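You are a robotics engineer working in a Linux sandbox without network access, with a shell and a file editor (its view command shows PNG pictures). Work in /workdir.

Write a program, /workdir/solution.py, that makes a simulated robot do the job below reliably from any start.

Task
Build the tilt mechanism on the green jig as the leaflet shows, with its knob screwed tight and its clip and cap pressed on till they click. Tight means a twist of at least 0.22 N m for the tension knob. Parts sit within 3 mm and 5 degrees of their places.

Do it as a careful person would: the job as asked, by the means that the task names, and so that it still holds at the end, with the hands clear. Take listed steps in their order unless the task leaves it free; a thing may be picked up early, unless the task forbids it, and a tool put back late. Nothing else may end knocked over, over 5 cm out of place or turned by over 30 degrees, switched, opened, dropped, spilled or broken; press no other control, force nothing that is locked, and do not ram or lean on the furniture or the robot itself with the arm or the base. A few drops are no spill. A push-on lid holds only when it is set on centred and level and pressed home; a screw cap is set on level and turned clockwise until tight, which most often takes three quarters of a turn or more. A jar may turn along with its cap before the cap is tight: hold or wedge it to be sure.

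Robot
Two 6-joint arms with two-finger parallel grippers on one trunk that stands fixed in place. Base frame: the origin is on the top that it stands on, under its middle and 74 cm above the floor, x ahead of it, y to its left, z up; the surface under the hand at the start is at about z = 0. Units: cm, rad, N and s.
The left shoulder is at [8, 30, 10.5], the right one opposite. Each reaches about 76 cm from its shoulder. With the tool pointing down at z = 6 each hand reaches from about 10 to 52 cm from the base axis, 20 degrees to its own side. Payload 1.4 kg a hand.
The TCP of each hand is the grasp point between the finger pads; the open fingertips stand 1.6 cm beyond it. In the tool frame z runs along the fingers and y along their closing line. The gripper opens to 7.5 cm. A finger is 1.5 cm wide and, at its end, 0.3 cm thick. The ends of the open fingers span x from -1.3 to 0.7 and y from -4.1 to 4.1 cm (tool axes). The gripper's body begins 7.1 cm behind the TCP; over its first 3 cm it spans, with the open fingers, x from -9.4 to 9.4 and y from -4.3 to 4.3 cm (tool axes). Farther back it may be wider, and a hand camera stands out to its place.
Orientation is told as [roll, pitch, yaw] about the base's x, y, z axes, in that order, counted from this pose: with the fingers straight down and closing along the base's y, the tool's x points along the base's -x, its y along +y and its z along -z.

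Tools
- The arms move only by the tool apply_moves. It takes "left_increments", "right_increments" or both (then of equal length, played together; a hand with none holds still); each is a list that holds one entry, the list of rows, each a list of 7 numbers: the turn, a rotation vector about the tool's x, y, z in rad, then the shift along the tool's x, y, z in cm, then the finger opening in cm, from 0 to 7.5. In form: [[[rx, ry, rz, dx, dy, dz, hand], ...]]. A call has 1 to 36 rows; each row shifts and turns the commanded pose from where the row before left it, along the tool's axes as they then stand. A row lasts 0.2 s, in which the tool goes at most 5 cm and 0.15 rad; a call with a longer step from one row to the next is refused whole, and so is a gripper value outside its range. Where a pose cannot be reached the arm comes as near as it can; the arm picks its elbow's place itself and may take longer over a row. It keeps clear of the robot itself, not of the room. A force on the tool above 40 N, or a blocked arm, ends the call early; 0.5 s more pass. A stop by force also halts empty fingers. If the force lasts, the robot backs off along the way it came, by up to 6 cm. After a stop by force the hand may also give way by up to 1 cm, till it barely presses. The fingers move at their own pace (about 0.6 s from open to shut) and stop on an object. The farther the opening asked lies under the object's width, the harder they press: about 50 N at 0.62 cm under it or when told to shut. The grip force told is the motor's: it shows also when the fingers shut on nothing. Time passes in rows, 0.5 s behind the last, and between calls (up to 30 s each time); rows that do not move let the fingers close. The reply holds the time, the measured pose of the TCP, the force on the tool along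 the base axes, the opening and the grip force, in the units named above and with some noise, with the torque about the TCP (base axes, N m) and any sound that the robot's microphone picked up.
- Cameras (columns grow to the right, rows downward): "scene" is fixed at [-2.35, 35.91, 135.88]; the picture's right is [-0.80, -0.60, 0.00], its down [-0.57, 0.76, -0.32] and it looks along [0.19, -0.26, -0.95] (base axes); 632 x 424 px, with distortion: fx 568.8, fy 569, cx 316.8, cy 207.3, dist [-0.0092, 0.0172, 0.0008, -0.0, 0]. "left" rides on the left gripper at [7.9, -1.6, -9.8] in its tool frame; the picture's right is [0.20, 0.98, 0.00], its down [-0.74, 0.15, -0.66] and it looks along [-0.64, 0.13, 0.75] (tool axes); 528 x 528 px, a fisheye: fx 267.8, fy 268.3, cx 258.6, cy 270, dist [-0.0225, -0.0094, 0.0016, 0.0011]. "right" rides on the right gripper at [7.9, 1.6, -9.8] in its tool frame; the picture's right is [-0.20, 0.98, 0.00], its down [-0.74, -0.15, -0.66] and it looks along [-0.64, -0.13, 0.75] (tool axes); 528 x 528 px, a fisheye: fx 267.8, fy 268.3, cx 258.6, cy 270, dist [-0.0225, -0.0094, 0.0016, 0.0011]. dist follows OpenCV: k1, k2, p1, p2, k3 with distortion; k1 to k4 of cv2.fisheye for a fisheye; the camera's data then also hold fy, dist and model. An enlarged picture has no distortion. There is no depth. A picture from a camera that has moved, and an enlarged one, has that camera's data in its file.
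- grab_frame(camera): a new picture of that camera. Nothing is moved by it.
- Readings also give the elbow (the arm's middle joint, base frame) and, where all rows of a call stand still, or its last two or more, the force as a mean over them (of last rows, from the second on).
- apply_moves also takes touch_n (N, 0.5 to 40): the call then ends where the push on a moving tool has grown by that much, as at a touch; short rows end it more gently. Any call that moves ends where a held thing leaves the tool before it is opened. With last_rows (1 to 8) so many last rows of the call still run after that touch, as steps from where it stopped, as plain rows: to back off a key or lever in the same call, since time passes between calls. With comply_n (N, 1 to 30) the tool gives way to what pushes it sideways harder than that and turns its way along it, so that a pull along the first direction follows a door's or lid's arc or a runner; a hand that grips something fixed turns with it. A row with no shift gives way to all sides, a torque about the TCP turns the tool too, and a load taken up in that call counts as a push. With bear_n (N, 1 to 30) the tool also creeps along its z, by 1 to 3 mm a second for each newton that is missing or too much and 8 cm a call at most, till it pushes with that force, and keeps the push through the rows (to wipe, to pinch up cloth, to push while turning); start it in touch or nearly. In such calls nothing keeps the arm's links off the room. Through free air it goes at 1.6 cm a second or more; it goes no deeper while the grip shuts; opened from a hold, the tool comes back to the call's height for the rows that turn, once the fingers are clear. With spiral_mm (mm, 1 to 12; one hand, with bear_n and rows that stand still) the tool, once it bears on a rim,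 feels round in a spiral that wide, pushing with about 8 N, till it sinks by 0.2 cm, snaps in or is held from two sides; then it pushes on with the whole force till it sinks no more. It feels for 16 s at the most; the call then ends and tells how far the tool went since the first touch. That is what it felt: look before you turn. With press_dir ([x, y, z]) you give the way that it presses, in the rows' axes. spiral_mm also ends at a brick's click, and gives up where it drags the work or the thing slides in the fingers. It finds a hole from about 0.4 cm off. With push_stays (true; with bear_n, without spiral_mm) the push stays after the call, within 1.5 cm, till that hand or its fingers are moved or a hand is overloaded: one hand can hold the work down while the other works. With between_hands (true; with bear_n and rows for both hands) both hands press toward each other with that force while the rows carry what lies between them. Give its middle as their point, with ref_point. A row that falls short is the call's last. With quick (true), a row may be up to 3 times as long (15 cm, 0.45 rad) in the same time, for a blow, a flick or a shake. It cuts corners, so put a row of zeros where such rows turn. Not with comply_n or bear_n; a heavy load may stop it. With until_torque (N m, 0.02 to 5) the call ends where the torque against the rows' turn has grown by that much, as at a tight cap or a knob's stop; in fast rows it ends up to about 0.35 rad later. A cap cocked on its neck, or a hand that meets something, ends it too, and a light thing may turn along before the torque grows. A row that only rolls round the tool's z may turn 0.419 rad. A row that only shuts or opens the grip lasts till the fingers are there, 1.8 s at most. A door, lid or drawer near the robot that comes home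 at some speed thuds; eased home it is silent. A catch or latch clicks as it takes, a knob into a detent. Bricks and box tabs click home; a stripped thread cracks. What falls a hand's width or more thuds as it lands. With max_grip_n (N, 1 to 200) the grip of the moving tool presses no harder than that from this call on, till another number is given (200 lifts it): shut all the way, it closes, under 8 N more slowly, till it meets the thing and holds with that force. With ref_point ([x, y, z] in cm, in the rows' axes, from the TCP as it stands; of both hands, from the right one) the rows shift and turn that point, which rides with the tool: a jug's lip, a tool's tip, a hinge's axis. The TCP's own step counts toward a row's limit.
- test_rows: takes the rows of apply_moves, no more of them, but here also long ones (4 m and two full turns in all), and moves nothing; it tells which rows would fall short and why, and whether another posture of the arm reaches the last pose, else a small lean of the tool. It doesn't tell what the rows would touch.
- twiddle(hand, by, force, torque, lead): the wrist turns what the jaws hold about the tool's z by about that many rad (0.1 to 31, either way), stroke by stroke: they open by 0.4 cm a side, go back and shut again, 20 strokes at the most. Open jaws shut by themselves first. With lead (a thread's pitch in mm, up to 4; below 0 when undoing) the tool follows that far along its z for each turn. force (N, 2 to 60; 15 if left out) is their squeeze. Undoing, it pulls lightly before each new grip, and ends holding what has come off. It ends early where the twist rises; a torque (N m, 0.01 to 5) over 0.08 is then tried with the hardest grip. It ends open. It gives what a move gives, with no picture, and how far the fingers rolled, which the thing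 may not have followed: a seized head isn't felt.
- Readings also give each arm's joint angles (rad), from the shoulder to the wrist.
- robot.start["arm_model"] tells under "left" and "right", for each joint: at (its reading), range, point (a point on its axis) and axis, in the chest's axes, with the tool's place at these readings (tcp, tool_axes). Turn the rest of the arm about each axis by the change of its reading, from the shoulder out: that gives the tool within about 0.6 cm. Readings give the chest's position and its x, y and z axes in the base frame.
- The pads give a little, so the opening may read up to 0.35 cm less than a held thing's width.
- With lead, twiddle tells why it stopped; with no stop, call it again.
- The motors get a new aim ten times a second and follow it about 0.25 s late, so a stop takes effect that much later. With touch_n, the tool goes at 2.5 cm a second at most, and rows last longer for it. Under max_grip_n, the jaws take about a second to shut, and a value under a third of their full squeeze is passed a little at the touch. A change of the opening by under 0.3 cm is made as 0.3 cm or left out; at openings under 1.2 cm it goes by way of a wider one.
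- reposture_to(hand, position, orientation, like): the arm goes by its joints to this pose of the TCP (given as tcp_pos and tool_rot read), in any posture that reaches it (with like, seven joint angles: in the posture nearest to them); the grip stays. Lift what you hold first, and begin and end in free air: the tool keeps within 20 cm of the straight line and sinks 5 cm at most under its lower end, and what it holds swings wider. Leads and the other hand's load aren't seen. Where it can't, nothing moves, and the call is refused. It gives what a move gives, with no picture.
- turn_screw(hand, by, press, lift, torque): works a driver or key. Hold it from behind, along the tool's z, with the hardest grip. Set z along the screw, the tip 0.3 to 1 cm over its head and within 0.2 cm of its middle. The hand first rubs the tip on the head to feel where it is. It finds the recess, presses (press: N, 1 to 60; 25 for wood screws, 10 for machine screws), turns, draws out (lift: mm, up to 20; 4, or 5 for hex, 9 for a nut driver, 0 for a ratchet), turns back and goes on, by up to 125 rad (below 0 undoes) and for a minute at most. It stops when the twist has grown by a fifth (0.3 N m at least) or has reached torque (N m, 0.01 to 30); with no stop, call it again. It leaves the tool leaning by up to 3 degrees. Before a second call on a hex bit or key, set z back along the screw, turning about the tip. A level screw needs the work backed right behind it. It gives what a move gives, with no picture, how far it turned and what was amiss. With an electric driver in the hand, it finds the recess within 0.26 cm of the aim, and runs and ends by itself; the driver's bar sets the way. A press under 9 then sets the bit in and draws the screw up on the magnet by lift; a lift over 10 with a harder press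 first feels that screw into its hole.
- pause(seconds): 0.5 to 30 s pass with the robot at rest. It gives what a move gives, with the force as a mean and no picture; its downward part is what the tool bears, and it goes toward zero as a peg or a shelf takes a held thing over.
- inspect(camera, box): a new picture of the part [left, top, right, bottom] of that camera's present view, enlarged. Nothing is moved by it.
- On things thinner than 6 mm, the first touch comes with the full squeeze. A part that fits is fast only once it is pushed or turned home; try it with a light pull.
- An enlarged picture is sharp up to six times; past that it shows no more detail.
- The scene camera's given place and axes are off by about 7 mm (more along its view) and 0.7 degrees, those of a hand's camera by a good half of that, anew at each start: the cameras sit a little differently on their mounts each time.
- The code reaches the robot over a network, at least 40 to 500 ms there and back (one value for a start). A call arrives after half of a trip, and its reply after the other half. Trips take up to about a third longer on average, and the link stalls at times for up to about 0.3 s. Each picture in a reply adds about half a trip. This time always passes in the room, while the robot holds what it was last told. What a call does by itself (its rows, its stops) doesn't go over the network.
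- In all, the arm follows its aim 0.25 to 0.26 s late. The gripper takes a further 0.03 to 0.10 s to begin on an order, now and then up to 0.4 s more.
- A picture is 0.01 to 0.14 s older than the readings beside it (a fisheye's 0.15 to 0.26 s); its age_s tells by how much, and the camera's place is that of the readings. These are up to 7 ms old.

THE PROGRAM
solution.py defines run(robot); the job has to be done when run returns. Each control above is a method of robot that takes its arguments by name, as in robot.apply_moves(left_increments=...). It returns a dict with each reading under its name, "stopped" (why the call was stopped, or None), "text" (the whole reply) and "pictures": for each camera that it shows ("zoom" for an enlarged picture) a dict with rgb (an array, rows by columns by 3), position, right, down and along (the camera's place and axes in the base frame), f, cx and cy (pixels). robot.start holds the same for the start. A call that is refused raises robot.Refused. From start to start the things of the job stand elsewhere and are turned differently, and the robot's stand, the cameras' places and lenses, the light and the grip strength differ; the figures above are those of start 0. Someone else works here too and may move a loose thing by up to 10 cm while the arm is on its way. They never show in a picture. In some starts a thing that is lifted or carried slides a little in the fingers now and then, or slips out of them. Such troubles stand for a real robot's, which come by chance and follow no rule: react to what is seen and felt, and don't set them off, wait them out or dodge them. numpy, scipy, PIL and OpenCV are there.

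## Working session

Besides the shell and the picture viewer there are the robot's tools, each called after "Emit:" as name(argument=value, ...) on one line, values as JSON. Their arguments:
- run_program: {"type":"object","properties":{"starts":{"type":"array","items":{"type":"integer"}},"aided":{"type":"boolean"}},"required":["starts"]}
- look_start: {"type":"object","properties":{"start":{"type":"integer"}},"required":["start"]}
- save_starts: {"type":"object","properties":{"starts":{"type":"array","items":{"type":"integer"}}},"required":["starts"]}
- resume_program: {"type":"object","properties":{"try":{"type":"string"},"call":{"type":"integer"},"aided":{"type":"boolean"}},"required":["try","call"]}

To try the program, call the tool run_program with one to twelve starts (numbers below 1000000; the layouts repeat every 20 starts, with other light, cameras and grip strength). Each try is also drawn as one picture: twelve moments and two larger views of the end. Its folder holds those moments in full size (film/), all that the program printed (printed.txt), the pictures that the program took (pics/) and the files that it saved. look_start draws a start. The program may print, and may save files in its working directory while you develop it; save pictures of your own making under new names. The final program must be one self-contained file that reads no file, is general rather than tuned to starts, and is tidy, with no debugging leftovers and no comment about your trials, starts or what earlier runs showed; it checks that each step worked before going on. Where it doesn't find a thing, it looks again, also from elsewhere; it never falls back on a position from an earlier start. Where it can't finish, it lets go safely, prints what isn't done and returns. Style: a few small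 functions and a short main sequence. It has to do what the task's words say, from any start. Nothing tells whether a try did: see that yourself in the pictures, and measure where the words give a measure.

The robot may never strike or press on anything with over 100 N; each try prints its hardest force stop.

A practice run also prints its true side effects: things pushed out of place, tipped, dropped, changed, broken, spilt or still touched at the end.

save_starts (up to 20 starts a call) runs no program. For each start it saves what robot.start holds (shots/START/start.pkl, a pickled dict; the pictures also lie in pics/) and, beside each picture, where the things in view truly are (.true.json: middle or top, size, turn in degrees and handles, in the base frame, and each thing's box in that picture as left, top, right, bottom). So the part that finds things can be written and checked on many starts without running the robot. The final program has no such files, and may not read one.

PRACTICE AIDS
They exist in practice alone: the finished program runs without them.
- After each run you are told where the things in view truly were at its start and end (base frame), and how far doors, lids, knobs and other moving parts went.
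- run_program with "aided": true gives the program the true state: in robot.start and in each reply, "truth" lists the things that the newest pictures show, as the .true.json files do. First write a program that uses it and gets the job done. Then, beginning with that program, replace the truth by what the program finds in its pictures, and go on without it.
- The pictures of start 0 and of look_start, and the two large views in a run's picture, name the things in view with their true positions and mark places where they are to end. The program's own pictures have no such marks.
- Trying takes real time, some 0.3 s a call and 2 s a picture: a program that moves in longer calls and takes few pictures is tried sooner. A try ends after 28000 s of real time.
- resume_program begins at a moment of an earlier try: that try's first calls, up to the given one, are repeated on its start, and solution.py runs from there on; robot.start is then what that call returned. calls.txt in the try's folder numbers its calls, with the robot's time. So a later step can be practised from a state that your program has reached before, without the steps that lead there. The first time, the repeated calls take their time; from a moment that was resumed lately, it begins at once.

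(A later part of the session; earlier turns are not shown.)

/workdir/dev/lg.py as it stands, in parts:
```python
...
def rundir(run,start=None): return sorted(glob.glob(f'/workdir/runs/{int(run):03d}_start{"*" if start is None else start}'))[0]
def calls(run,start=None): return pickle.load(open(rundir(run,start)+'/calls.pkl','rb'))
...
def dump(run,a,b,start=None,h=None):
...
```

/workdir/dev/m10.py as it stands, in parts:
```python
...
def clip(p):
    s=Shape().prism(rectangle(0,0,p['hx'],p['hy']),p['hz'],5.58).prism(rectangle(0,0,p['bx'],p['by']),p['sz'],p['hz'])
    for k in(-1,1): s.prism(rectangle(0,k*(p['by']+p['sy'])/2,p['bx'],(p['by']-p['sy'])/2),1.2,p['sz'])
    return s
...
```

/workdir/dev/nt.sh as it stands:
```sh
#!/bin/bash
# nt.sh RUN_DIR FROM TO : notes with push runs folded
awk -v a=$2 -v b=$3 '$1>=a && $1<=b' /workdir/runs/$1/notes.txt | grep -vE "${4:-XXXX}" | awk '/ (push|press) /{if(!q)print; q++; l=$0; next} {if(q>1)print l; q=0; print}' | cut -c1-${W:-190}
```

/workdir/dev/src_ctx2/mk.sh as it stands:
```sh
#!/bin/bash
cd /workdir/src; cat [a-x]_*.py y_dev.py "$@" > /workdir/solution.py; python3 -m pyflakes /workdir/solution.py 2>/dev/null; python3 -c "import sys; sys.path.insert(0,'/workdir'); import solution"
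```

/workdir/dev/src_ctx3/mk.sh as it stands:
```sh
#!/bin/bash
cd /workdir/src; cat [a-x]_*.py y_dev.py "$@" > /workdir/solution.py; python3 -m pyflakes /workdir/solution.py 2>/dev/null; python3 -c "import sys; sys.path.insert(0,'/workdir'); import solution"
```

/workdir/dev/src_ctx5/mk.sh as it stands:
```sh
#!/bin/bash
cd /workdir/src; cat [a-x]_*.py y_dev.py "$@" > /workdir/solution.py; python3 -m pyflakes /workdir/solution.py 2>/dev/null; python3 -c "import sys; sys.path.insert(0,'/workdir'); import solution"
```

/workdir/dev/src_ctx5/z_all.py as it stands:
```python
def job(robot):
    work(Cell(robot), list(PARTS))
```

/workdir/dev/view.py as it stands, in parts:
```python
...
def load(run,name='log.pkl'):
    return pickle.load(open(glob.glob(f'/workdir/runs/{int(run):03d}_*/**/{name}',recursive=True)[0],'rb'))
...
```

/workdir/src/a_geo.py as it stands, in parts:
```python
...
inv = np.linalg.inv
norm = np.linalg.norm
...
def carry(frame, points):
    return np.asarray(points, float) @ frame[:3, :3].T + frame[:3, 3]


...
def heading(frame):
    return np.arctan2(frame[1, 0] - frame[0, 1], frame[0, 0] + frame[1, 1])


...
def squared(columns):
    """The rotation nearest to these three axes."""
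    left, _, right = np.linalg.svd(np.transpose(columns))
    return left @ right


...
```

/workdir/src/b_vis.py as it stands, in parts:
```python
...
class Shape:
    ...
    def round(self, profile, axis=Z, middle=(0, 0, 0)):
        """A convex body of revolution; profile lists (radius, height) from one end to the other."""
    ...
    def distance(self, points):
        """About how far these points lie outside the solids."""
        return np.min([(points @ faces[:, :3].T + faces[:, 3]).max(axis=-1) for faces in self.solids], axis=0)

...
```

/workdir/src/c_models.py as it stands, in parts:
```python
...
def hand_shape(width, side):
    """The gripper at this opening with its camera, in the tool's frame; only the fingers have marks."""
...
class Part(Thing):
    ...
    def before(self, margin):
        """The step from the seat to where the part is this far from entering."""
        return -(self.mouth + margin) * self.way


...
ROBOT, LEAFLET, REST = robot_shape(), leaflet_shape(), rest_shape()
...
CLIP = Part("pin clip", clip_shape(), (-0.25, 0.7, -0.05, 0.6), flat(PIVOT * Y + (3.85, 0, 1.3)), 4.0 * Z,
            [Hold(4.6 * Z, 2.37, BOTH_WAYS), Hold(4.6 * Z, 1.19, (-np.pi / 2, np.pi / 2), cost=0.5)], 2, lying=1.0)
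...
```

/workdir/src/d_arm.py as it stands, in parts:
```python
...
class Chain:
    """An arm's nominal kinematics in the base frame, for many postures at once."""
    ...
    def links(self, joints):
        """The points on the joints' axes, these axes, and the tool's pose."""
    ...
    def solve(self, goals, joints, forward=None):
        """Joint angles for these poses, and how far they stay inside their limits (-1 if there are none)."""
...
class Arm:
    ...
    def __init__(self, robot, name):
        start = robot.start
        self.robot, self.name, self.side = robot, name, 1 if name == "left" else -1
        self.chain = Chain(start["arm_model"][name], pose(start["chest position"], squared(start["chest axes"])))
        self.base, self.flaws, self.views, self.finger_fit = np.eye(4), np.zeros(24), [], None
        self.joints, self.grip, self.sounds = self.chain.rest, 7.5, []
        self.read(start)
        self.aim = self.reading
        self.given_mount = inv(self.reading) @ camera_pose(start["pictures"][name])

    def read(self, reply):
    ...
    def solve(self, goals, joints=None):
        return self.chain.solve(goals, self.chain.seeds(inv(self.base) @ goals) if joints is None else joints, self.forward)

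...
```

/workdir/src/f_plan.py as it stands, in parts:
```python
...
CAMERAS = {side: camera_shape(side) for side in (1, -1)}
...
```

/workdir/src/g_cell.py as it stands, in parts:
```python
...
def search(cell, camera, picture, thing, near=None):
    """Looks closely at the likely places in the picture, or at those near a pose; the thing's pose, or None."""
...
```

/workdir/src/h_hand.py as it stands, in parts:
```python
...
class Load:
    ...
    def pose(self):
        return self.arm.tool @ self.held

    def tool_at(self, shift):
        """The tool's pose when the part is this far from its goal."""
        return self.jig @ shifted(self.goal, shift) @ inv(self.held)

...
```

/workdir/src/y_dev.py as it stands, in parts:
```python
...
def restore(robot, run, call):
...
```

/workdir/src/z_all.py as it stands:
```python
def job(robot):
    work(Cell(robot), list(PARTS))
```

```bash
cd /workdir/dev; python3 - <<'E'
from lg import *
import collections,re
P=pickle.load(open(rundir(24)+'/probe.pkl','rb'))
c=collections.Counter(re.sub(r'[\d.]+','#',p[3])[:260] for p in P)
for k,v in c.most_common(8): print(v,k)
print([p[3] for p in P if 'body' in p[3]][0])
st,L=calls(24); ch=Chain(st['arm_model']['left'],pose(st['chest position'],squared(st['chest axes'])))
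print(ch.points,ch.axes,ch.limits,ch.rest,ch.tool)
E
```

```text
556 every row is in reach
6 right hand would fall short: row #, #, #, #, #, #, #, #, #, #, #, #, #, #, #, #, #, #, #, #, #, #, #, #, #, #, #, #, # (row #: the arm would meet the robot's body; short by # cm and # rad; no clear posture reaches the last pose from here; it does with the tool
6 right hand would fall short: row #, # (row #: the arm would meet the robot's body; short by # cm and # rad; no clear posture reaches the last pose from here)
4 left hand would fall short: row #, #, #, #, #, #, #, #, #, #, #, #, #, #, #, #, #, #, #, #, #, #, #, #, #, #, #, #, # (row #: the arm would meet the robot's body; short by # cm and # rad; no clear posture reaches the last pose from here)
4 left hand would fall short: row # (row #: the arm would meet the robot's body; short by # cm and # rad; no clear posture reaches the last pose from here; it does with the tool turned by [#, #, -#] rad about the base axes)
4 right hand would fall short: row #, #, #, #, #, #, #, #, #, #, #, #, #, #, #, #, #, #, #, #, #, #, #, #, #, #, #, #, # (row #: the arm would meet the robot's body; short by # cm and # rad; no clear posture reaches the last pose from here)
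3 right hand would fall short: row # (row #: the arm would meet the robot's body; short by # cm and # rad; no clear posture reaches the last pose from here; it does with the tool turned by [#, #, -#] rad about the base axes)
3 right hand would fall short: row #, # (row #: the arm would meet the robot's body; short by # cm and # rad; no clear posture reaches the last pose from here; it does with the tool turned by [-#, #, -#] rad about the base axes)
right hand would fall short: row 36 (row 36: the arm would meet the robot's body; short by 1.0 cm and 0.017 rad; no clear posture reaches the last pose from here; it does with the tool turned by [-0.227, -0.105, -0.07] rad about the base axes)
[[ 6.   30.    6.41]
 [ 8.   29.99 10.5 ]
 [19.04 29.94 34.49]
 [44.19 29.83 36.44]
 [48.17 29.81 29.06]
 [44.24 29.82 25.51]] [[ 0.  0. -1.]
 [ 0.  1.  0.]
 [ 0.  1.  0.]
 [ 0.  1.  0.]
 [ 1. -0.  0.]
 [-0.  0.  1.]] [[-2.58  3.02]
 [-1.54  2.06]
 [ 0.03  3.05]
 [-1.54  1.54]
 [ 0.03  3.11]
 [-2.06  2.06]] [0.   0.43 1.3  1.4  1.57 0.01] [[-1.   -0.    0.   39.9 ]
 [-0.    1.   -0.   29.76]
 [-0.   -0.   -1.   12.39]
 [ 0.    0.    0.    1.  ]]
```

```bash
cd /workdir/dev; cat > sc.py <<'E'
from lg import *
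import re
P=pickle.load(open(rundir(24)+'/probe.pkl','rb')); st,L=calls(24)
ch={s:Chain(st['arm_model'][n],pose(st['chest position'],squared(st['chest axes']))) for s,n in ((1,'left'),(-1,'right'))}
D=[]
for side,Q,w,text in P:
    if 'every row' in text: D.append((side,Q[-1],w,0)); continue
    if 'body' not in text: print(text[:200]); continue
    k=int(re.search(r'row (\d+)',text)[1])-1
    D.append((side,Q[k],w,1)); D.append((side,Q[k-1],w,0))
def seg(p,a,b):
    t=np.clip((p-a)@(b-a)/((b-a)@(b-a)),0,1); return norm(p-a-t[:,None]*(b-a),axis=1)
F=[]
for side,q,w,lab in D:
    pts,ax,T=ch[side].links(q); h=carry(T,hand_shape(w,side).skin); c=carry(T,CAMERAS[side].skin)
    f=[]
    for p in (h,c):
        f+=[seg(p,np.array([6,30*side,0.]),np.array([6,30*side,10.])).min(),seg(p,pts[1],pts[2]).min(),seg(p,np.array([0,0,0.]),np.array([0,0,60.])).min(), seg(p,pts[2],pts[3]).min()]
    F.append(f+[lab,*q,T[2,3],norm(T[:2,3]-pts[0,:2])])
F=np.array(F); pickle.dump((D,F),open('sc.pkl','wb'))
B=F[F[:,8]==1]; G=F[F[:,8]==0]; print(len(B),len(G))
print('clear minima',np.percentile(G[:,:8],[0,1,3],axis=0))
for b in B[np.argsort(B[:,:8].min(1))][::4]: print(b[:8].round(1),b[9:].round(1))
E
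python3 sc.py
```

```text
left hand would fall short: row 8 (row 8: the arm would meet the other arm; short by 0.3 cm and 0.0 rad; another posture of the arm reaches the last pose)
right hand would fall short: row 8, 9, 10 (row 8: the arm would meet the other arm; short by 7.3 cm and 0.175 rad; another posture of the arm reaches the last pose)
142 698
clear minima [[6.31 4.73 0.1  4.39 4.46 1.59 0.26 7.69]
 [7.06 5.27 0.48 4.64 4.88 2.55 0.73 8.41]
 [7.66 5.77 1.37 4.79 5.5  3.29 2.23 9.21]]
[30.4 22.6  0.1  6.  22.1 14.5  7.4 12.2] [ 1.6  0.1  1.6  1.2  1.4 -0.5 15.5 33. ]
[27.5 23.8  4.3  5.6 31.  27.8  0.1 16.4] [ 1.5  0.2  2.   0.8  1.9  1.3  4.7 34.2]
[35.3 24.7  5.   5.7 30.5 24.8  0.2 15.6] [ 1.6  0.2  1.6  0.9  1.9  0.7 14.8 40.9]
[20.1 18.1  7.2  4.7 26.6 24.6  0.4 17.3] [ 1.4 -0.1  2.2  1.   2.2  1.7  6.8 27.3]
[28.6 21.   0.4  5.6 26.9 15.   8.   9.9] [ 1.7  0.3  1.4  1.4  1.8 -0.7 13.8 32.7]
[32.7 23.7  0.4  6.  31.  24.5  4.6 15.2] [ 1.7  0.2  1.6  1.   1.8  0.9 13.2 38.3]
[35.7 22.3  6.3  6.  27.2 15.2  0.5 11.4] [ 1.9  0.4  1.3  1.3  1.6 -0.4 12.8 38.8]
[34.  24.4  3.1  5.4 31.4 26.1  0.6 16.1] [ 1.6  0.2  1.6  1.   2.   0.9 15.5 39.2]
[31.9 21.2  5.   5.8 29.6 16.6  0.8 10.6] [ 2.   0.4  1.3  1.4  1.8 -0.8 13.2 36.6]
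[ 9.8  9.1 39.4  6.   6.5  0.9 32.7 11.7] [-0.8 -0.1  2.3  1.2  1.6 -0.2  4.8 11.2]
[19.3 17.3  1.   6.  25.8 23.  15.9 13.8] [ 1.6 -0.   2.1  1.   1.8 -1.6  7.1 27. ]
[24.7 20.5  1.2  5.9 18.3 10.1 11.6  9.9] [ 1.6  0.2  1.7  1.4  1.6 -0.3 12.3 25.8]
[32.3 23.9  1.5  6.  22.2 14.6  3.7 12.4] [ 1.7  0.3  1.6  1.1  1.6  0.   8.5 33.3]
[13.7 11.7 38.5  6.   3.9  1.8 29.2 13. ] [-0.9 -0.7  2.4  1.1  1.6  0.  10.2 15.5]
[33.3 22.2  1.9  5.7 36.5 25.  13.9 14.8] [ 1.6  0.4  1.3  1.4  1.5 -1.6 12.1 37.7]
[14.2 12.3 40.9  6.   4.   2.  31.9 13.5] [-1.1 -0.6  2.4  1.   1.5 -0.3  8.6 17. ]
[30.9 23.2  4.9  6.  33.3 25.6  2.1 14.5] [ 1.5  0.3  1.6  1.1  1.6  1.1 10.3 36.7]
[23.7 20.9  2.2  5.8 19.1 13.6 13.4 12.4] [ 1.6  0.2  1.9  1.1  1.8 -0.6  6.9 28.5]
[14.2 12.4 40.3  6.   5.1  2.5 32.5 13. ] [-0.7 -0.2  2.3  1.1  1.6 -0.1  4.6 15. ]
[34.  21.8  2.6  6.  34.  22.1  6.4 13.4] [ 1.8  0.4  1.3  1.4  1.5 -1.2 12.3 38. ]
[ 8.8  7.1 19.9  4.8  4.6  2.9 30.6 15.6] [ 0.3 -0.9  2.5  1.1  1.  -0.9  8.9 14.7]
[13.7 11.9 17.8  6.   3.6  3.  22.3 14.8] [ 0.8 -0.8  2.7  0.5  1.5 -0.1  4.7 20.9]
[35.3 22.2  6.   5.8 32.8 22.7  3.2 14.3] [ 1.6  0.4  1.3  1.2  1.8  0.8 12.7 40.1]
[19.8 17.7  5.7  5.5 23.3 18.8  3.5 12.4] [ 1.1  0.2  2.1  1.   1.2  0.9  3.8 25. ]
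[ 6.2  4.1 20.9  6.  14.7 13.5 12.6 13.4] [ 0.5 -0.5  2.5  1.3  1.4  1.2  6.6 12.3]
[ 6.   4.2 28.7  6.  12.4 11.1 42.6 15.7] [-0.3 -0.6  2.6  1.1  1.4 -1.6  3.  12.4]
[ 6.5  4.5 35.5  5.9 15.6 14.2 41.6 14.6] [-1.4 -0.6  2.4  1.4  1.6  1.4  9.1 11.7]
[43.1 25.3  9.5  4.7 46.8 28.   9.9 11. ] [ 2.   0.4  1.3  0.9  2.2 -1.8 22.1 50.4]
[ 6.7  4.7 19.1  5.6 14.6 12.9 33.9 11.9] [ 1.  -0.6  2.5  1.3  1.9 -1.3  8.3 13.9]
[ 7.   5.  32.9  5.3 17.8 16.4 35.5 12. ] [-0.9 -0.6  2.5  1.2  1.1  1.4  8.2 15.5]
[43.3 24.7 11.1  5.2 43.5 26.5  7.9 11.9] [ 2.1  0.4  1.3  0.9  2.1 -1.5 19.6 49.3]
[ 7.8  6.  29.6  5.3 15.4 12.6 25.5 11. ] [-0.6 -0.5  2.4  1.4  1.2  0.9 10.2 11.4]
[11.2  9.4 14.9  5.6 14.1 11.5 12.9 11.7] [ 0.8  0.   2.4  1.1  1.2  0.6  4.  15.1]
[ 7.7  5.8 36.9  5.9 10.9  9.5 31.2 15.4] [-0.8 -0.6  2.6  1.1  1.8  1.1  4.2 12.8]
[10.5  8.8 15.3  5.9 15.  13.7 30.2 13.4] [ 1.2 -0.4  2.6  0.9  1.8 -1.4  2.3 16.2]
[38.4 23.5  7.3  6.  43.4 29.9 10.9 14.9] [ 1.9  0.4  1.3  1.2  1.5 -1.8 13.3 45.2]
```

```bash
cd /workdir/dev; cat > sc2.py <<'E'
from lg import *
D,F=pickle.load(open('sc.pkl','rb')); st,L=calls(24)
ch={s:Chain(st['arm_model'][n],pose(st['chest position'],squared(st['chest axes']))) for s,n in ((1,'left'),(-1,'right'))}
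R=[]
for side,q,w,lab in D:
    pts,ax,T=ch[side].links(q)
    upper=carry(inv(T),np.linspace(pts[1]-6*Z,pts[1],3).tolist()+np.linspace(pts[1],pts[2],8).tolist())
    fore=np.linspace(pts[2],pts[4],8)
    rb=ROBOT.skin
    h=hand_shape(w,side); c=CAMERAS[side]
    R.append([h.distance(upper).min(),c.distance(upper).min(),norm(fore[:,:2],axis=1).min(),min(h.distance(carry(inv(T),rb)).min(),c.distance(carry(inv(T),rb)).min()),lab,*q,T[2,3]])
R=np.array(R); lab=R[:,4]==1
for th in ((5,3.5,10,1),(5.5,3.5,11,1),(6,4,12,1),(6,4,12,2),(7,5,13,2)):
    ok=(R[:,:4]>th).all(1); print(th,'missed',(ok&lab).sum(),'lost',(~ok&~lab).sum()-lab.sum(),'of',(~lab).sum()-lab.sum())
ok=(R[:,:4]>(5.5,3.5,11,1)).all(1); print(R[ok&lab].round(1))
for j in range(3):
    o=np.delete(np.arange(4),j); m=(R[:,o]>np.array((6,4,12,2))[o]).all(1)&lab; print(j,np.sort(R[m,j]).round(1))
E
python3 sc2.py
```

```text
(5, 3.5, 10, 1) missed 7 lost 51 of 556
(5.5, 3.5, 11, 1) missed 6 lost 60 of 556
(6, 4, 12, 1) missed 3 lost 79 of 556
(6, 4, 12, 2) missed 2 lost 109 of 556
(7, 5, 13, 2) missed 0 lost 134 of 556
[[ 6.   9.9 23.2  1.6  1.  -0.6 -0.6  2.5  1.2  1.8  1.6  5.6]
 [ 6.7 10.1 18.3  3.4  1.   1.2 -0.4  2.6  0.9  1.8 -1.4  2.3]
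 [ 5.5 10.1 30.2  1.4  1.   0.4 -0.6  2.4  1.3  1.4  1.3  8.3]
 [ 5.9  6.4 29.9  1.2  1.   0.4 -0.6  2.4  1.3  1.3 -1.5  7.1]
 [ 6.2 11.7 13.7  2.8  1.   1.4 -0.3  2.5  1.   2.1 -1.4  5.6]
 [ 6.4 10.8 25.5  1.5  1.   0.8  0.   2.4  1.1  1.2  0.6  4. ]]
0 [6.2 6.7]
1 [10.1 11.7]
2 [ 3.2  3.6  5.3  5.7  5.7  7.   9.8 13.7 18.3]
```

```bash
cd /workdir/src; ./mk.sh z_all.py; cd ../dev; cat > rs.py <<'E'
from lg import *
class Rb: start=None
def state(run,call):
    S._LOG.clear(); rb=Rb(); return restore(rb,run,call)[0]
fmt=S._fmt
E
python3 - <<'E'
from rs import *
cell=state('023_start126',461); load=cell.load; arm=load.arm
for m in (-4,0,.7,1.3):
    g=load.tool_at(CLIP.before(m)); print(m,arm.solve(g),fmt(g[:3,3]))
print(fmt(heading(load.goal)),load.held, arm.flaws[:6])
E
grep -h "THUMB\|heard\|FED knob cap\|FED pin clip\|FED pivot" /workdir/runs/023_start12[01247]/notes.txt | cut -c1-150; ./nt.sh 023_start124 900 916;  ./nt.sh 023_start120 790 810
```

```text
-4 (array([0.85, 0.87, 0.8 , 1.03, 1.95, 0.78]), array(0.51)) [3.30 -0.46 7.32]
0 (array([0.85, 0.96, 0.47, 1.27, 1.95, 0.78]), array(0.27)) [3.30 -0.46 11.32]
0.7 (array([0.85, 1.02, 0.31, 1.36, 1.95, 0.78]), array(0.18)) [3.30 -0.46 12.02]
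1.3 (array([0.85, 1.05, 0.22, 1.41, 1.95, 0.78]), array(-1.)) [3.30 -0.46 12.62]
0.00 [[-0.86 -0.02 -0.52  2.65]
 [-0.01  1.   -0.01  0.07]
 [ 0.52 -0.   -0.86  5.43]
 [ 0.    0.    0.    1.  ]] [-0.01 -0.    0.01  0.05  0.02 -0.03]
 380 FED pivot pin 0.02 False [-0.86 1.44 0.07 -0.02 0.06 0.08] TRUE [0.10 -0.40 4.00] yaw -90.0 tilt 91
 432    >> apply_moves heard: snap
 436 FED pin clip 0.01 True [0.04 2.63 0.34 -0.32 -0.01 0.01] TRUE [3.80 -0.50 4.10] yaw -89.0 tilt 2
 805    >> apply_moves heard: snap
 809 FED knob cap 0.01 True [-0.18 -0.14 -0.36 0.02 -0.00 0.01] TRUE [-0.10 -6.20 13.70] yaw 148.0 tilt 0
 155    >> apply_moves heard: thud
 407 FED pivot pin 0.21 False [0.35 1.53 -0.48 -0.21 -0.07 0.12] TRUE [-0.10 -0.60 4.00] yaw -90.0 tilt 91
 455    >> apply_moves heard: snap
 459 FED pin clip 0.08 True [0.29 -1.53 -0.90 0.18 0.07 0.08] TRUE [3.80 -0.50 4.10] yaw -92.0 tilt 1
 806    >> apply_moves heard: snap
 810 FED knob cap 0.03 True [-0.14 -0.05 0.20 0.00 0.04 0.03] TRUE [0.00 -6.20 13.70] yaw 97.0 tilt 0
 392 FED pivot pin 0.08 False [-0.08 1.89 0.00 -0.08 -0.02 0.01] TRUE [0.00 -0.50 4.00] yaw -90.0 tilt 91
 448    >> apply_moves heard: snap
 452 FED pin clip 0.02 True [-0.21 -0.69 -0.16 0.08 0.02 0.02] TRUE [3.80 -0.50 4.10] yaw -91.0 tilt 1
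 811    >> apply_moves heard: snap
 815 FED knob cap 0.03 True [-0.71 -0.00 0.31 0.01 0.01 0.03] TRUE [-0.10 -6.20 13.70] yaw -55.0 tilt 1
 506 FED pivot pin 0.04 False [-0.14 0.99 0.08 -0.04 0.01 0.03] TRUE [0.10 -0.50 4.00] yaw -90.0 tilt 91
 551    >> apply_moves heard: snap
 555 FED pin clip -0.03 True [0.29 2.93 0.77 -0.21 -0.05 -0.03] TRUE [3.80 -0.50 4.10] yaw -88.0 tilt 1
 904 FED knob cap 0.26 False [-1.35 -0.26 -0.24 0.07 0.01 0.26] TRUE [0.10 -6.30 13.90] yaw -84.0 tilt 1
 913    >> apply_moves heard: snap
 936 THUMB False [-3.82 -2.98 -0.09 -0.14 0.03 0.14]
 961 THUMB False [-3.33 -3.56 0.28 -0.05 -0.03 0.14]
 986 THUMB False [-3.86 -3.25 -0.11 -0.12 -0.20 0.16]
1007    >> apply_moves heard: pop | stops so far: 3, the hardest at 43 N
1029    >> apply_moves heard: snap | stops so far: 3, the hardest at 43 N
1033 FED knob cap 0.04 True [-0.18 -0.32 0.53 0.01 0.01 0.04] TRUE [0.00 -6.20 13.70] yaw -97.0 tilt 0
 317 FED pivot pin 0.16 False [-0.70 2.13 -0.06 -0.16 0.02 0.05] TRUE [-0.10 -0.50 4.00] yaw -90.0 tilt 91
 367    >> apply_moves heard: snap
 371 FED pin clip -0.02 True [1.07 -1.32 -0.25 0.10 0.05 -0.02] TRUE [3.80 -0.50 4.10] yaw -90.0 tilt 2
 700    >> apply_moves heard: snap
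 704 FED knob cap -0.01 True [0.67 -0.67 -0.20 0.06 0.03 -0.01] TRUE [0.00 -6.20 13.70] yaw 43.0 tilt 1
 900    press 0.28 0.75 lag 0.70 off [-0.83 -0.82 -0.04 0.00 0.02 -0.28] [0.70 -0.70 12.90] 3.02
 904    jig 0.91 215.45 [-0.14 0.03 0.33 0.13 -0.01 -0.30]
 904    refit 0.96 162.82 [-0.03 0.11 0.05 -0.01 0.01 0.02] slid 0.96 162.93 [-0.06 0.06 0.09 -0.02 0.01 0.03] 
 904 FED knob cap 0.26 False [-1.35 -0.26 -0.24 0.07 0.01 0.26] TRUE [0.10 -6.30 13.90] yaw -84.0 tilt 1
 909 sight knob cap 0.92 106.42 [-0.13 -0.09 0.00 0.02 -0.00 0.41] 12.92
 909 CONFIRM knob cap 0.92 [-0.13 -0.09 0.00 0.02 -0.00 0.41] TRUE [0.00 -6.30 13.80] yaw -83.0 tilt 0
 913    >> apply_moves heard: snap
 790    jig 0.90 312.93 [0.10 -0.20 -0.13 -0.06 -0.03 -0.09]
 790    refit 0.87 179.93 [-0.05 -0.35 0.08 0.03 0.00 0.04] slid 0.88 183.86 [-0.09 -0.40 0.16 0.02 0.01 0.05] 
 790 align miss [-0.02 -0.31 -0.43 -0.11 0.10 -0.26] est-true [0.10 0.00 0.10] tilt 0
 796    jig 0.92 319.43 [0.01 -0.22 -0.04 -0.09 -0.01 -0.13]
 796    refit 0.87 181.60 [-0.07 -0.29 0.11 0.03 0.01 0.04] slid 0.89 184.63 [-0.10 -0.36 0.17 0.02 0.01 0.05] 
 796 align miss [-0.13 -0.27 -0.19 -0.00 0.06 0.02] est-true [0.09 0.04 0.01] tilt 0
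 796    push 1.47 lag 0.00 off [0.13 0.27 0.19 -0.02 -0.06 1.47] [0.80 0.00 -1.00] 3.02
 804    press 0.27 0.77 lag 0.34 off [0.26 -0.38 0.06 -0.00 0.10 -0.27] [1.80 -0.30 10.10] 3.02
 805    >> apply_moves heard: snap
 805    press 0.41 0.77 lag 0.50 off [0.25 -0.38 -0.05 -0.01 0.03 -0.41] [0.30 -0.40 13.00] 3.02
 809    jig 0.88 318.25 [0.05 -0.13 0.06 -0.15 0.03 -0.16]
 809    refit 0.90 157.80 [-0.17 0.19 0.32 0.04 0.01 0.04] slid 0.90 157.84 [-0.24 0.15 0.47 0.04 0.01 0.05] 
 809 FED knob cap 0.01 True [-0.18 -0.14 -0.36 0.02 -0.00 0.01] TRUE [-0.10 -6.20 13.70] yaw 148.0 tilt 0
```

```bash
cd /workdir/dev; cat > drops.py <<'E'
from lg import *
for d in sorted(sum((glob.glob(f'/workdir/runs/{a}*') for a in sys.argv[1:]),[])):
    if 'held thing left' not in open(d+'/notes.txt').read(): continue
    st,L=pickle.load(open(d+'/calls.pkl','rb'))
    for i,(n,kw,r) in enumerate(L):
        if 'held thing left' in r.get('text',''):
            h='left' if 'left_increments' in kw else 'right'
            j=max(k for k in range(i) if h+'_tcp_pos' in L[k][2])
            parts=[l.split('plan ')[1].rsplit(' ',11)[0] for l in open(d+'/notes.txt') if ' plan ' in l and int(l.split()[0])<=i]
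            name=' '.join(parts[-1].split()[:2])
            tr=[[t for t in q[2].get('truth') or [] if t['name']==name] for q in L[i:i+12]]; tr=[t[0] for t in tr if t]
            print(d[-3:],i+1,name,'rows',len(kw[h+'_increments'][0]),r['stopped'][:22],'from',L[j][2][h+'_tcp_pos'],'to',r[h+'_tcp_pos'],'lands',(tr[-1]['centre'],tr[-1]['tilt']) if tr else None)
E
python3 drops.py 023
```

```text
123 1282 rocker housing rows 26 stopped in row 1 (left from [40.71, 13.65, 15.31] to [40.61, 13.87, 14.73] lands ([42.6, 12.3, 6.0], 26)
124 322 rocker housing rows 24 stopped in row 13 (rig from [28.91, 16.74, 6.88] to [35.59, 7.89, 15.44] lands ([35.3, 12.7, 3.1], 13)
124 628 tension spring rows 17 stopped in row 5 (righ from [42.49, -44.07, 5.07] to [45.91, -35.94, 8.66] lands ([44.0, -41.8, 2.0], 0)
125 246 rocker housing rows 33 stopped in row 10 (lef from [17.4, 21.26, 5.28] to [15.93, 23.24, 4.28] lands ([15.8, 29.7, 2.6], 0)
126 200 rocker housing rows 24 stopped in row 8 (left from [48.57, 31.58, 6.43] to [45.17, 25.67, 10.99] lands ([37.5, 30.4, 2.6], 0)
```

```bash
cd /workdir/src; wc -l *.py; cat mk.sh; cat a_geo.py b_vis.py
```

```text
   93 a_geo.py
  334 b_vis.py
  199 c_models.py
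  186 d_arm.py
   97 e_find.py
  147 f_plan.py
  193 g_cell.py
  201 h_hand.py
  187 i_job.py
  102 y_dev.py
    2 z_all.py
   18 z_probe.py
   21 z_res.py
    4 z_survey.py
 1784 total
#!/bin/bash
cd /workdir/src; cat [a-x]_*.py y_dev.py "$@" > /workdir/solution.py; python3 -m pyflakes /workdir/solution.py 2>/dev/null; python3 -c "import sys; sys.path.insert(0,'/workdir'); import solution"
"""Builds the chair tilt mechanism on the green jig, with both arms and model-based vision.

Lengths are in cm, angles in rad. A pose is a 4 x 4 matrix. Once the jig is found, all poses
are told in its frame: the origin on the table under its middle, x away from the robot, z up.
"""
import functools
import itertools

import cv2
import numpy as np
from scipy.optimize import least_squares
from scipy.spatial import ConvexHull
from scipy.spatial.transform import Rotation

inv = np.linalg.inv
norm = np.linalg.norm
X, Y, Z = np.eye(3)
DOWN = np.diag([-1.0, 1.0, -1.0])


class Trouble(Exception):
    """A step did not work out."""


# ---------------------------------------------------------------- poses

def rot(vector):
    return cv2.Rodrigues(np.asarray(vector, float))[0]


def rotvec(frames):
    return Rotation.from_matrix(frames[..., :3, :3]).as_rotvec()


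def pose(place=(0, 0, 0), axes=np.eye(3)):
    result = np.eye(4)
    result[:3, :3], result[:3, 3] = axes, place
    return result


def flat(place=(0, 0, 0), yaw=0.0):
    return pose(place, rot(Z * yaw))


def carry(frame, points):
    return np.asarray(points, float) @ frame[:3, :3].T + frame[:3, 3]


def shifted(frames, shift):
    result = np.array(frames)
    result[..., :3, 3] += shift
    return result


def nudged(frame, step):
    """The pose turned by step[:3] about its own origin and shifted by step[3:], in the outer axes."""
    return pose(frame[:3, 3] + step[3:], rot(step[:3]) @ frame[:3, :3])


def pivoted(point, turn):
    """The motion that turns by this rotation vector about a point."""
    return pose(point, rot(turn)) @ pose(-np.asarray(point))


def yawed(frame, turns):
    return [frame @ flat(yaw=turn) for turn in turns]


def gap(start, goal):
    """The step that nudges start into goal."""
    turn = rotvec(goal[..., :3, :3] @ np.swapaxes(start[..., :3, :3], -1, -2))
    return np.concatenate([turn, goal[..., :3, 3] - start[..., :3, 3]], axis=-1)


def heading(frame):
    return np.arctan2(frame[1, 0] - frame[0, 1], frame[0, 0] + frame[1, 1])


def wrap(angle, period=2 * np.pi):
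    return (angle + period / 2) % period - period / 2


def squared(columns):
    """The rotation nearest to these three axes."""
    left, _, right = np.linalg.svd(np.transpose(columns))
    return left @ right


def hand_pose(place, yaw=0.0, lean=0.0):
    """A tool pose whose fingers point down, leaning ahead about their closing line."""
    return pose(place, rot(Z * yaw) @ rot(-Y * lean) @ DOWN)


# ---------------------------------------------------------------- shapes

class Shape:
    """Edges to be matched in pictures, and convex solids that hide them."""

    def __init__(self):
        self.marks = np.zeros((0, 9))
        self.tubes, self.walls, self.solids, self.hulls, self.skin = [], [], [], [], np.zeros((0, 3))

    def line(self, start, end, tint=(0, 0, 0), pitch=0.3):
        """A straight edge. tint is the colour step from its right to its left, seen from above."""
        self.marks = np.vstack([self.marks, line_marks(start, end, pitch, tint)])
        return self

    def loop(self, points, tint=(0, 0, 0), pitch=0.3):
        for start, end in zip(points, np.roll(points, -1, axis=0)):
            self.line(start, end, tint, pitch)
        return self

    def ring(self, middle, radius, axis=Z, tint=(0, 0, 0)):
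        count = int(np.clip(radius * 32, 10, 48))
        spokes = circle(axis, count)
        marks = np.c_[middle + radius * spokes, np.cross(axis, spokes), np.tile(tint, (count, 1))]
        self.marks = np.vstack([self.marks, marks])
        return self

    def tube(self, start, end, radius, facing=np.zeros(3), tint=np.zeros(3)):
        """A cylinder's side, or the quarter of it that faces this way; its outline depends on the eye."""
        self.tubes.append((start, end, radius, facing, tint))
        return self

    def pillow(self, xs, ys, zs, radius):
        """A block with rounded edges."""
        ways = np.array(list(itertools.product((-1, 1), repeat=3)))
        corners = np.array(list(itertools.product(xs, ys, zs))) - radius * ways
        for first, second in itertools.combinations(range(8), 2):
            if (ways[first] != ways[second]).sum() == 1:
                self.tube(corners[first], corners[second], radius, ways[first] + ways[second])
        return self.solid(corners + 0.7 * radius * ways)

    def slab(self, outline, low, high, tint, pitch=0.5):
        """A slab of which only the outline shows: the foot of each wall that faces the eye, else its top."""
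        for start, end in zip(outline, np.roll(outline, -1, axis=0)):
            self.walls.append([line_marks((*start, z), (*end, z), pitch, tint) for z in (low, high)])
        return self

    def solid(self, points):
        hull = ConvexHull(points)
        self.solids.append(np.unique(hull.equations.round(6), axis=0))
        self.hulls.append(hull.points)
        sides = {tuple(sorted(pair)) for corners in hull.simplices for pair in itertools.combinations(corners, 2)}
        skin = np.vstack([hull.points] + [line_marks(*hull.points[list(side)], 1.0)[:, :3] for side in sorted(sides)])
        self.skin = np.vstack([self.skin, skin[np.unique(skin.round(), axis=0, return_index=True)[1]]])
        return self

    def block(self, xs, ys, zs):
        return self.solid(np.array(list(itertools.product(xs, ys, zs)), float))

    def prism(self, outline, low, high):
        """An upright convex prism with all its edges."""
        bottom, top = (np.c_[outline, np.full(len(outline), z)] for z in (low, high))
        for start, end in zip(bottom, top):
            self.line(start, end)
        return self.loop(bottom).loop(top).solid(np.vstack([bottom, top]))

    def round(self, profile, axis=Z, middle=(0, 0, 0)):
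        """A convex body of revolution; profile lists (radius, height) from one end to the other."""
        stations = [(radius, middle + axis * height) for radius, height in profile]
        for radius, place in stations:
            self.ring(place, radius, axis)
        for (radius, start), (next_radius, end) in zip(stations, stations[1:]):
            if abs(radius - next_radius) < 0.01:
                self.tube(start, end, radius)
        return self.solid(np.vstack([place + radius * circle(axis, 16) for radius, place in stations]))

    def edges(self, eye):
        """The marks, with the outlines of the round bodies as they are seen from eye."""
        marks = [self.marks]
        for foot, top in self.walls:
            marks.append(foot if np.cross(foot[0, 3:6], Z) @ (eye - foot[0, :3]) > 0 else top)
        for start, end, radius, facing, tint in self.tubes:
            axis = (end - start) / norm(end - start)
            toward = eye - start - axis * (axis @ (eye - start))
            share = min(radius / norm(toward), 0.99)
            toward /= norm(toward)
            for side in (-1, 1):
                out = radius * (share * toward + side * np.sqrt(1 - share ** 2) * np.cross(axis, toward))
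                if out @ facing >= 0.66 * radius * norm(facing):
                    marks.append(line_marks(start + out, end + out, 0.2, side * tint))
        return np.vstack(marks)

    def distance(self, points):
        """About how far these points lie outside the solids."""
        return np.min([(points @ faces[:, :3].T + faces[:, 3]).max(axis=-1) for faces in self.solids], axis=0)

    def hides(self, eye, points, margin):
        """Which points lie behind a solid that is grown by margin."""
        hidden = np.zeros(len(points), bool)
        for faces in self.solids:
            outside = points @ faces[:, :3].T + faces[:, 3] - margin
            rate = (eye - points) @ faces[:, :3].T
            rate[np.abs(rate) < 1e-9] = 1e-9
            cross = -outside / rate
            enter = np.where(rate < 0, cross, 0).max(axis=1, initial=0)
            leave = np.where(rate > 0, cross, 1).min(axis=1, initial=1)
            hidden |= enter < leave
        return hidden


def circle(axis, count):
    first = np.cross(axis, Y if abs(axis[1]) < 0.9 else X)
    angles = (np.arange(count)[:, None] + 0.5) * 2 * np.pi / count
    return np.cos(angles) * first + np.sin(angles) * np.cross(axis, first)


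def line_marks(start, end, pitch, tint=(0, 0, 0)):
    along = np.subtract(end, start, dtype=float)
    count = max(1, int(norm(along) / pitch))
    places = start + along * (np.arange(count)[:, None] + 0.5) / count
    return np.c_[places, np.tile(np.r_[along / norm(along), tint], (count, 1))]


def rectangle(x, y, half_x, half_y, z=None):
    corners = np.array([(1, -1), (1, 1), (-1, 1), (-1, -1)]) * (half_x, half_y) + (x, y)
    return corners if z is None else np.c_[corners, np.full(4, z)]


# ---------------------------------------------------------------- pictures

GAMMA = 1.6


class Picture:
    """One picture with its camera's pose, and the placed shapes that hide a part of it."""

    def __init__(self, data, camera, blockers=()):
        self.data, self.pose, self.blockers = data, camera, list(blockers)
        self.size = np.array(data["rgb"].shape[1::-1])
        self.light = cv2.GaussianBlur((data["rgb"].astype(np.float32) / 255) ** GAMMA, (0, 0), 0.8)
        self.tone = np.log(255 * self.light ** (1 / GAMMA) + 16)

    def pixels(self, points):
        local = (np.reshape(points, (-1, 3)) - self.pose[:3, 3]) @ self.pose[:3, :3]
        return lens_pixels(self.data, local)

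    def shows(self, pixels, border=3):
        inside = ((pixels > border) & (pixels < self.size - 1 - border)).all(axis=-1)
        if self.data.get("model") == "fisheye":
            inside &= norm(pixels - self.size / 2, axis=-1) < 0.535 * self.size[0] - border
        return inside

    def scale(self, point):
        """Pixels to the cm at this point."""
        ray = point - self.pose[:3, 3]
        depth = norm(ray) if self.data.get("model") == "fisheye" else ray @ self.pose[:3, 2]
        return self.data["f"] / max(depth, 1.0)

    def outline(self, shape, frame, blockers=()):
        """The shape's visible marks, their pixels and their normals in the picture."""
        eye = carry(inv(frame), self.pose[:3, 3])
        marks = shape.edges(eye)
        marks = marks[~shape.hides(eye, marks[:, :3], -0.045)]
        points = carry(frame, marks[:, :3])
        pixels = self.pixels(points)
        along = self.pixels(points + 0.02 * marks[:, 3:6] @ frame[:3, :3].T) - pixels
        length = norm(along, axis=1)
        good = self.shows(pixels) & (length > 0.005 * self.scale(frame[:3, 3]))
        for other, place in self.blockers + list(blockers):
            back = inv(place)
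            good &= ~other.hides(carry(back, self.pose[:3, 3]), carry(back, points), 0.03)
        normals = np.c_[along[:, 1], -along[:, 0]] / np.maximum(length, 1e-9)[:, None]
        return marks[good], pixels[good], normals[good]

    def find_edges(self, pixels, normals, tints, reach):
        """Offset and strength of the best edge within reach of each pixel, along its normal."""
        step = max(0.5, reach / 12)
        offsets = np.arange(-reach - 3 * step, reach + 3.01 * step, step)
        across = pixels[:, None] + offsets[None, :, None] * normals[:, None]
        along = np.c_[-normals[:, 1], normals[:, 0]][:, None]
        light = sum(sample(self.light, across + side * along) for side in (-2, 0, 2)) / 3
        tone = np.log(255 * light ** (1 / GAMMA) + 16)
        change, offsets = tone[:, 3:] - tone[:, :-3], (offsets[3:] + offsets[:-3]) / 2
        strength = np.where(tints.any(axis=1)[:, None], np.einsum("nsc,nc->ns", change, tints), norm(change, axis=2))
        slope = norm(light[:, 3:] - light[:, :-3], axis=2)
        before, here, after = slope[:, :-2], slope[:, 1:-1], slope[:, 2:]
        peak = np.where((here > before) & (here >= after), np.maximum(strength[:, 1:-1], 0), 0)
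        rows = np.arange(len(pixels))
        best = np.argmax(np.sqrt(peak) * np.exp(-(offsets[1:-1] / reach) ** 2), axis=1)
        before, here, after = before[rows, best], here[rows, best], after[rows, best]
        fine = np.clip(0.5 * (before - after) / np.minimum(before - 2 * here + after, -1e-6), -0.5, 0.5)
        return offsets[1:-1][best] + fine * step, peak[rows, best]


def shoot(robot, name, camera, point, radius, blockers=()):
    """A new picture of the camera that stands at this pose: the whole one, or enlarged around a point."""
    if point is None:
        return Picture(robot.grab_frame(camera=name)["pictures"][name], camera, blockers)
    lens, local = robot.start["pictures"][name], carry(inv(camera), [point])
    size = np.array(lens["rgb"].shape[1::-1])
    half = np.clip(lens["f"] * radius / norm(local), size.min() / 12, size.min() / 3)
    middle = np.clip(lens_pixels(lens, local)[0], half, size - half)
    box = np.r_[middle - half, middle + half].round().astype(int).tolist()
    return Picture(robot.inspect(camera=name, box=box)["pictures"]["zoom"], camera, blockers)


def camera_pose(data):
    return pose(data["position"], squared([data["right"], data["down"], data["along"]]))


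def lens_pixels(lens, local):
    """Pixels of points that are given in the camera's axes."""
    k = lens.get("dist", np.zeros(5))
    if lens.get("model") == "fisheye":
        radius = norm(local[:, :2], axis=1) + 1e-9
        angle = np.arctan2(radius, local[:, 2])
        stretch = angle * np.polyval([k[3], k[2], k[1], k[0], 1], np.minimum(angle, 1.3) ** 2) / radius
        plane = local[:, :2] * stretch[:, None]
    else:
        plane = local[:, :2] / np.maximum(local[:, 2:], 0.01)
        square = np.minimum((plane ** 2).sum(axis=1, keepdims=True), 1.0)
        plane = plane * (1 + k[0] * square + k[1] * square ** 2) + 2 * plane * (plane @ [[k[3]], [k[2]]]) \
            + square * [k[3], k[2]]
    return plane * [lens["f"], lens.get("fy", lens["f"])] + [lens["cx"], lens["cy"]]


def sample(image, pixels):
    return cv2.remap(image, pixels.astype(np.float32), None, cv2.INTER_LINEAR, borderMode=cv2.BORDER_REPLICATE)


# ---------------------------------------------------------------- fitting shapes to pictures

class Fit:
    """A fitted pose, the share of the visible marks that lie on edges, and the pose's covariance."""

    def __init__(self, frame, share=0.0, count=0, covariance=np.eye(6)):
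        self.pose, self.share, self.count, self.covariance = frame, share, count, covariance


def merit(fit):
    return fit.count * fit.share


def refine(shape, pictures, frame, spread, reaches, blockers=(), anchor=None):
    """Moves the shape's edges onto the pictures' edges; spread is the pose's uncertainty about anchor."""
    anchor = frame if anchor is None else anchor
    spread = np.asarray(spread, float)
    prior = np.diag(spread ** -2.0) if spread.ndim == 1 else inv(spread)
    for reach in reaches:
        matches = []
        for picture in pictures:
            marks, pixels, normals = picture.outline(shape, frame, blockers)
            if len(marks):
                window = max(2.0, reach * picture.scale(frame[:3, 3]))
                offsets, strength = picture.find_edges(pixels, normals, marks[:, 6:], window)
                weight = np.clip((strength - 0.015) / 0.06, 0, 1)
                matches.append((picture, marks[:, :3], pixels + offsets[:, None] * normals, normals, weight, window))
        if not matches:
            return Fit(frame)
        for _ in range(3):
            normal, pull, hits = prior.copy(), -prior @ gap(anchor, frame), []
            for picture, points, targets, normals, weight, window in matches:
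                def misses(step):
                    return ((picture.pixels(carry(nudged(frame, step), points)) - targets) * normals).sum(axis=1)
                miss = misses(np.zeros(6))
                slopes = np.array([(misses(step) - miss) / 1e-4 for step in 1e-4 * np.eye(6)]).T
                slack = max(0.6, 0.3 * window)
                trust = weight / (1 + (miss / slack) ** 2) ** 2 / (3 * slack) ** 2
                normal += slopes.T @ (slopes * trust[:, None])
                pull -= slopes.T @ (miss * trust)
                hits.append(weight * (np.abs(miss) < max(1.0, 0.025 * picture.scale(frame[:3, 3]))))
            frame = nudged(frame, np.linalg.solve(normal, pull))
    hits = np.concatenate(hits)
    return Fit(frame, hits.mean(), hits.sum(), inv(normal))


def slide(shape, picture, frames, reach, blockers=(), keep=3):
    """Slides each pose's outline over the picture by up to reach; the best matches, best first."""
    place = frames[0][:3, 3]
    shrink = min(1.0, max(12.0, 25.0 / reach) / picture.scale(place))
    tone = cv2.resize(picture.tone, None, fx=shrink, fy=shrink, interpolation=cv2.INTER_AREA)
    span = int(reach * picture.scale(place) * shrink) + 1
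    maps = np.pad(edge_maps(tone), ((0, 0), (span + 1,) * 2, (span + 1,) * 2))
    found = []
    for frame in frames:
        marks, pixels, normals = picture.outline(shape, frame, blockers)
        if len(marks) < 10:
            continue
        votes = np.zeros((2 * span + 1,) * 2, np.float32)
        cells = np.round((pixels + 0.5) * shrink + 0.5).astype(int)
        for (column, row), way in zip(cells, way_index(normals)):
            votes += maps[way, row:row + 2 * span + 1, column:column + 2 * span + 1]
        row, column = np.unravel_index(np.argmax(votes), votes.shape)
        shift = np.array([column - span, row - span]) / shrink
        found.append((votes.max() / len(marks), dragged(picture, frame, carry(frame, marks[:, :3].mean(axis=0)), shift)))
    return [frame for _, frame in sorted(found, key=lambda item: -item[0])[:keep]]


def dragged(picture, frame, point, shift):
    """The pose moved across the line of sight so that point shifts by these pixels."""
    ray = point - picture.pose[:3, 3]
    goal, move = picture.pixels(point)[0] + shift, np.zeros(3)
    for _ in range(3):
        here = picture.pixels(point + move)[0]
        slopes = (picture.pixels(point + move + 0.01 * np.eye(3)) - here).T / 0.01
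        move += np.linalg.solve(np.vstack([slopes, ray]), np.r_[goal - here, 0])
    return shifted(frame, move)


def edge_maps(tone):
    """For each of eight directions, how clearly an edge runs across it, from 0 to 1."""
    across, down = (cv2.Sobel(tone, cv2.CV_32F, *order) / 8 for order in ((1, 0), (0, 1)))
    total = np.sqrt((across ** 2 + down ** 2).sum(axis=2)) + 1e-6
    maps = []
    for angle in np.arange(8) * np.pi / 8:
        part = norm(across * np.cos(angle) + down * np.sin(angle), axis=2)
        maps.append(part / (part + 0.05) * (part / total) ** 6)
    return np.array([cv2.GaussianBlur(one, (0, 0), 0.6) for one in maps], np.float32)


def way_index(normals):
    return np.round(np.arctan2(normals[:, 1], normals[:, 0]) * 8 / np.pi).astype(int) % 8


def locate(shape, pictures, guess, spread, reach, variants=(), blockers=()):
    """Searches the first picture within reach of the guess and its variants, then fits the shape to all pictures."""
    ray = guess[:3, 3] - pictures[0].pose[:3, 3]
    depth = 0.6 * reach * ray / norm(ray)
    starts = [shifted(start, way * depth) for way in (0, -1, 1) for start in (guess, *variants)]
    starts = [guess] + slide(shape, pictures[0], starts, reach, blockers)
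    reaches = [max(0.05, min(reach / 4, 1.0) * 0.65 ** step) for step in range(7)]
    return max((refine(shape, pictures, start, spread, reaches, blockers, guess) for start in starts),
               key=merit)
```

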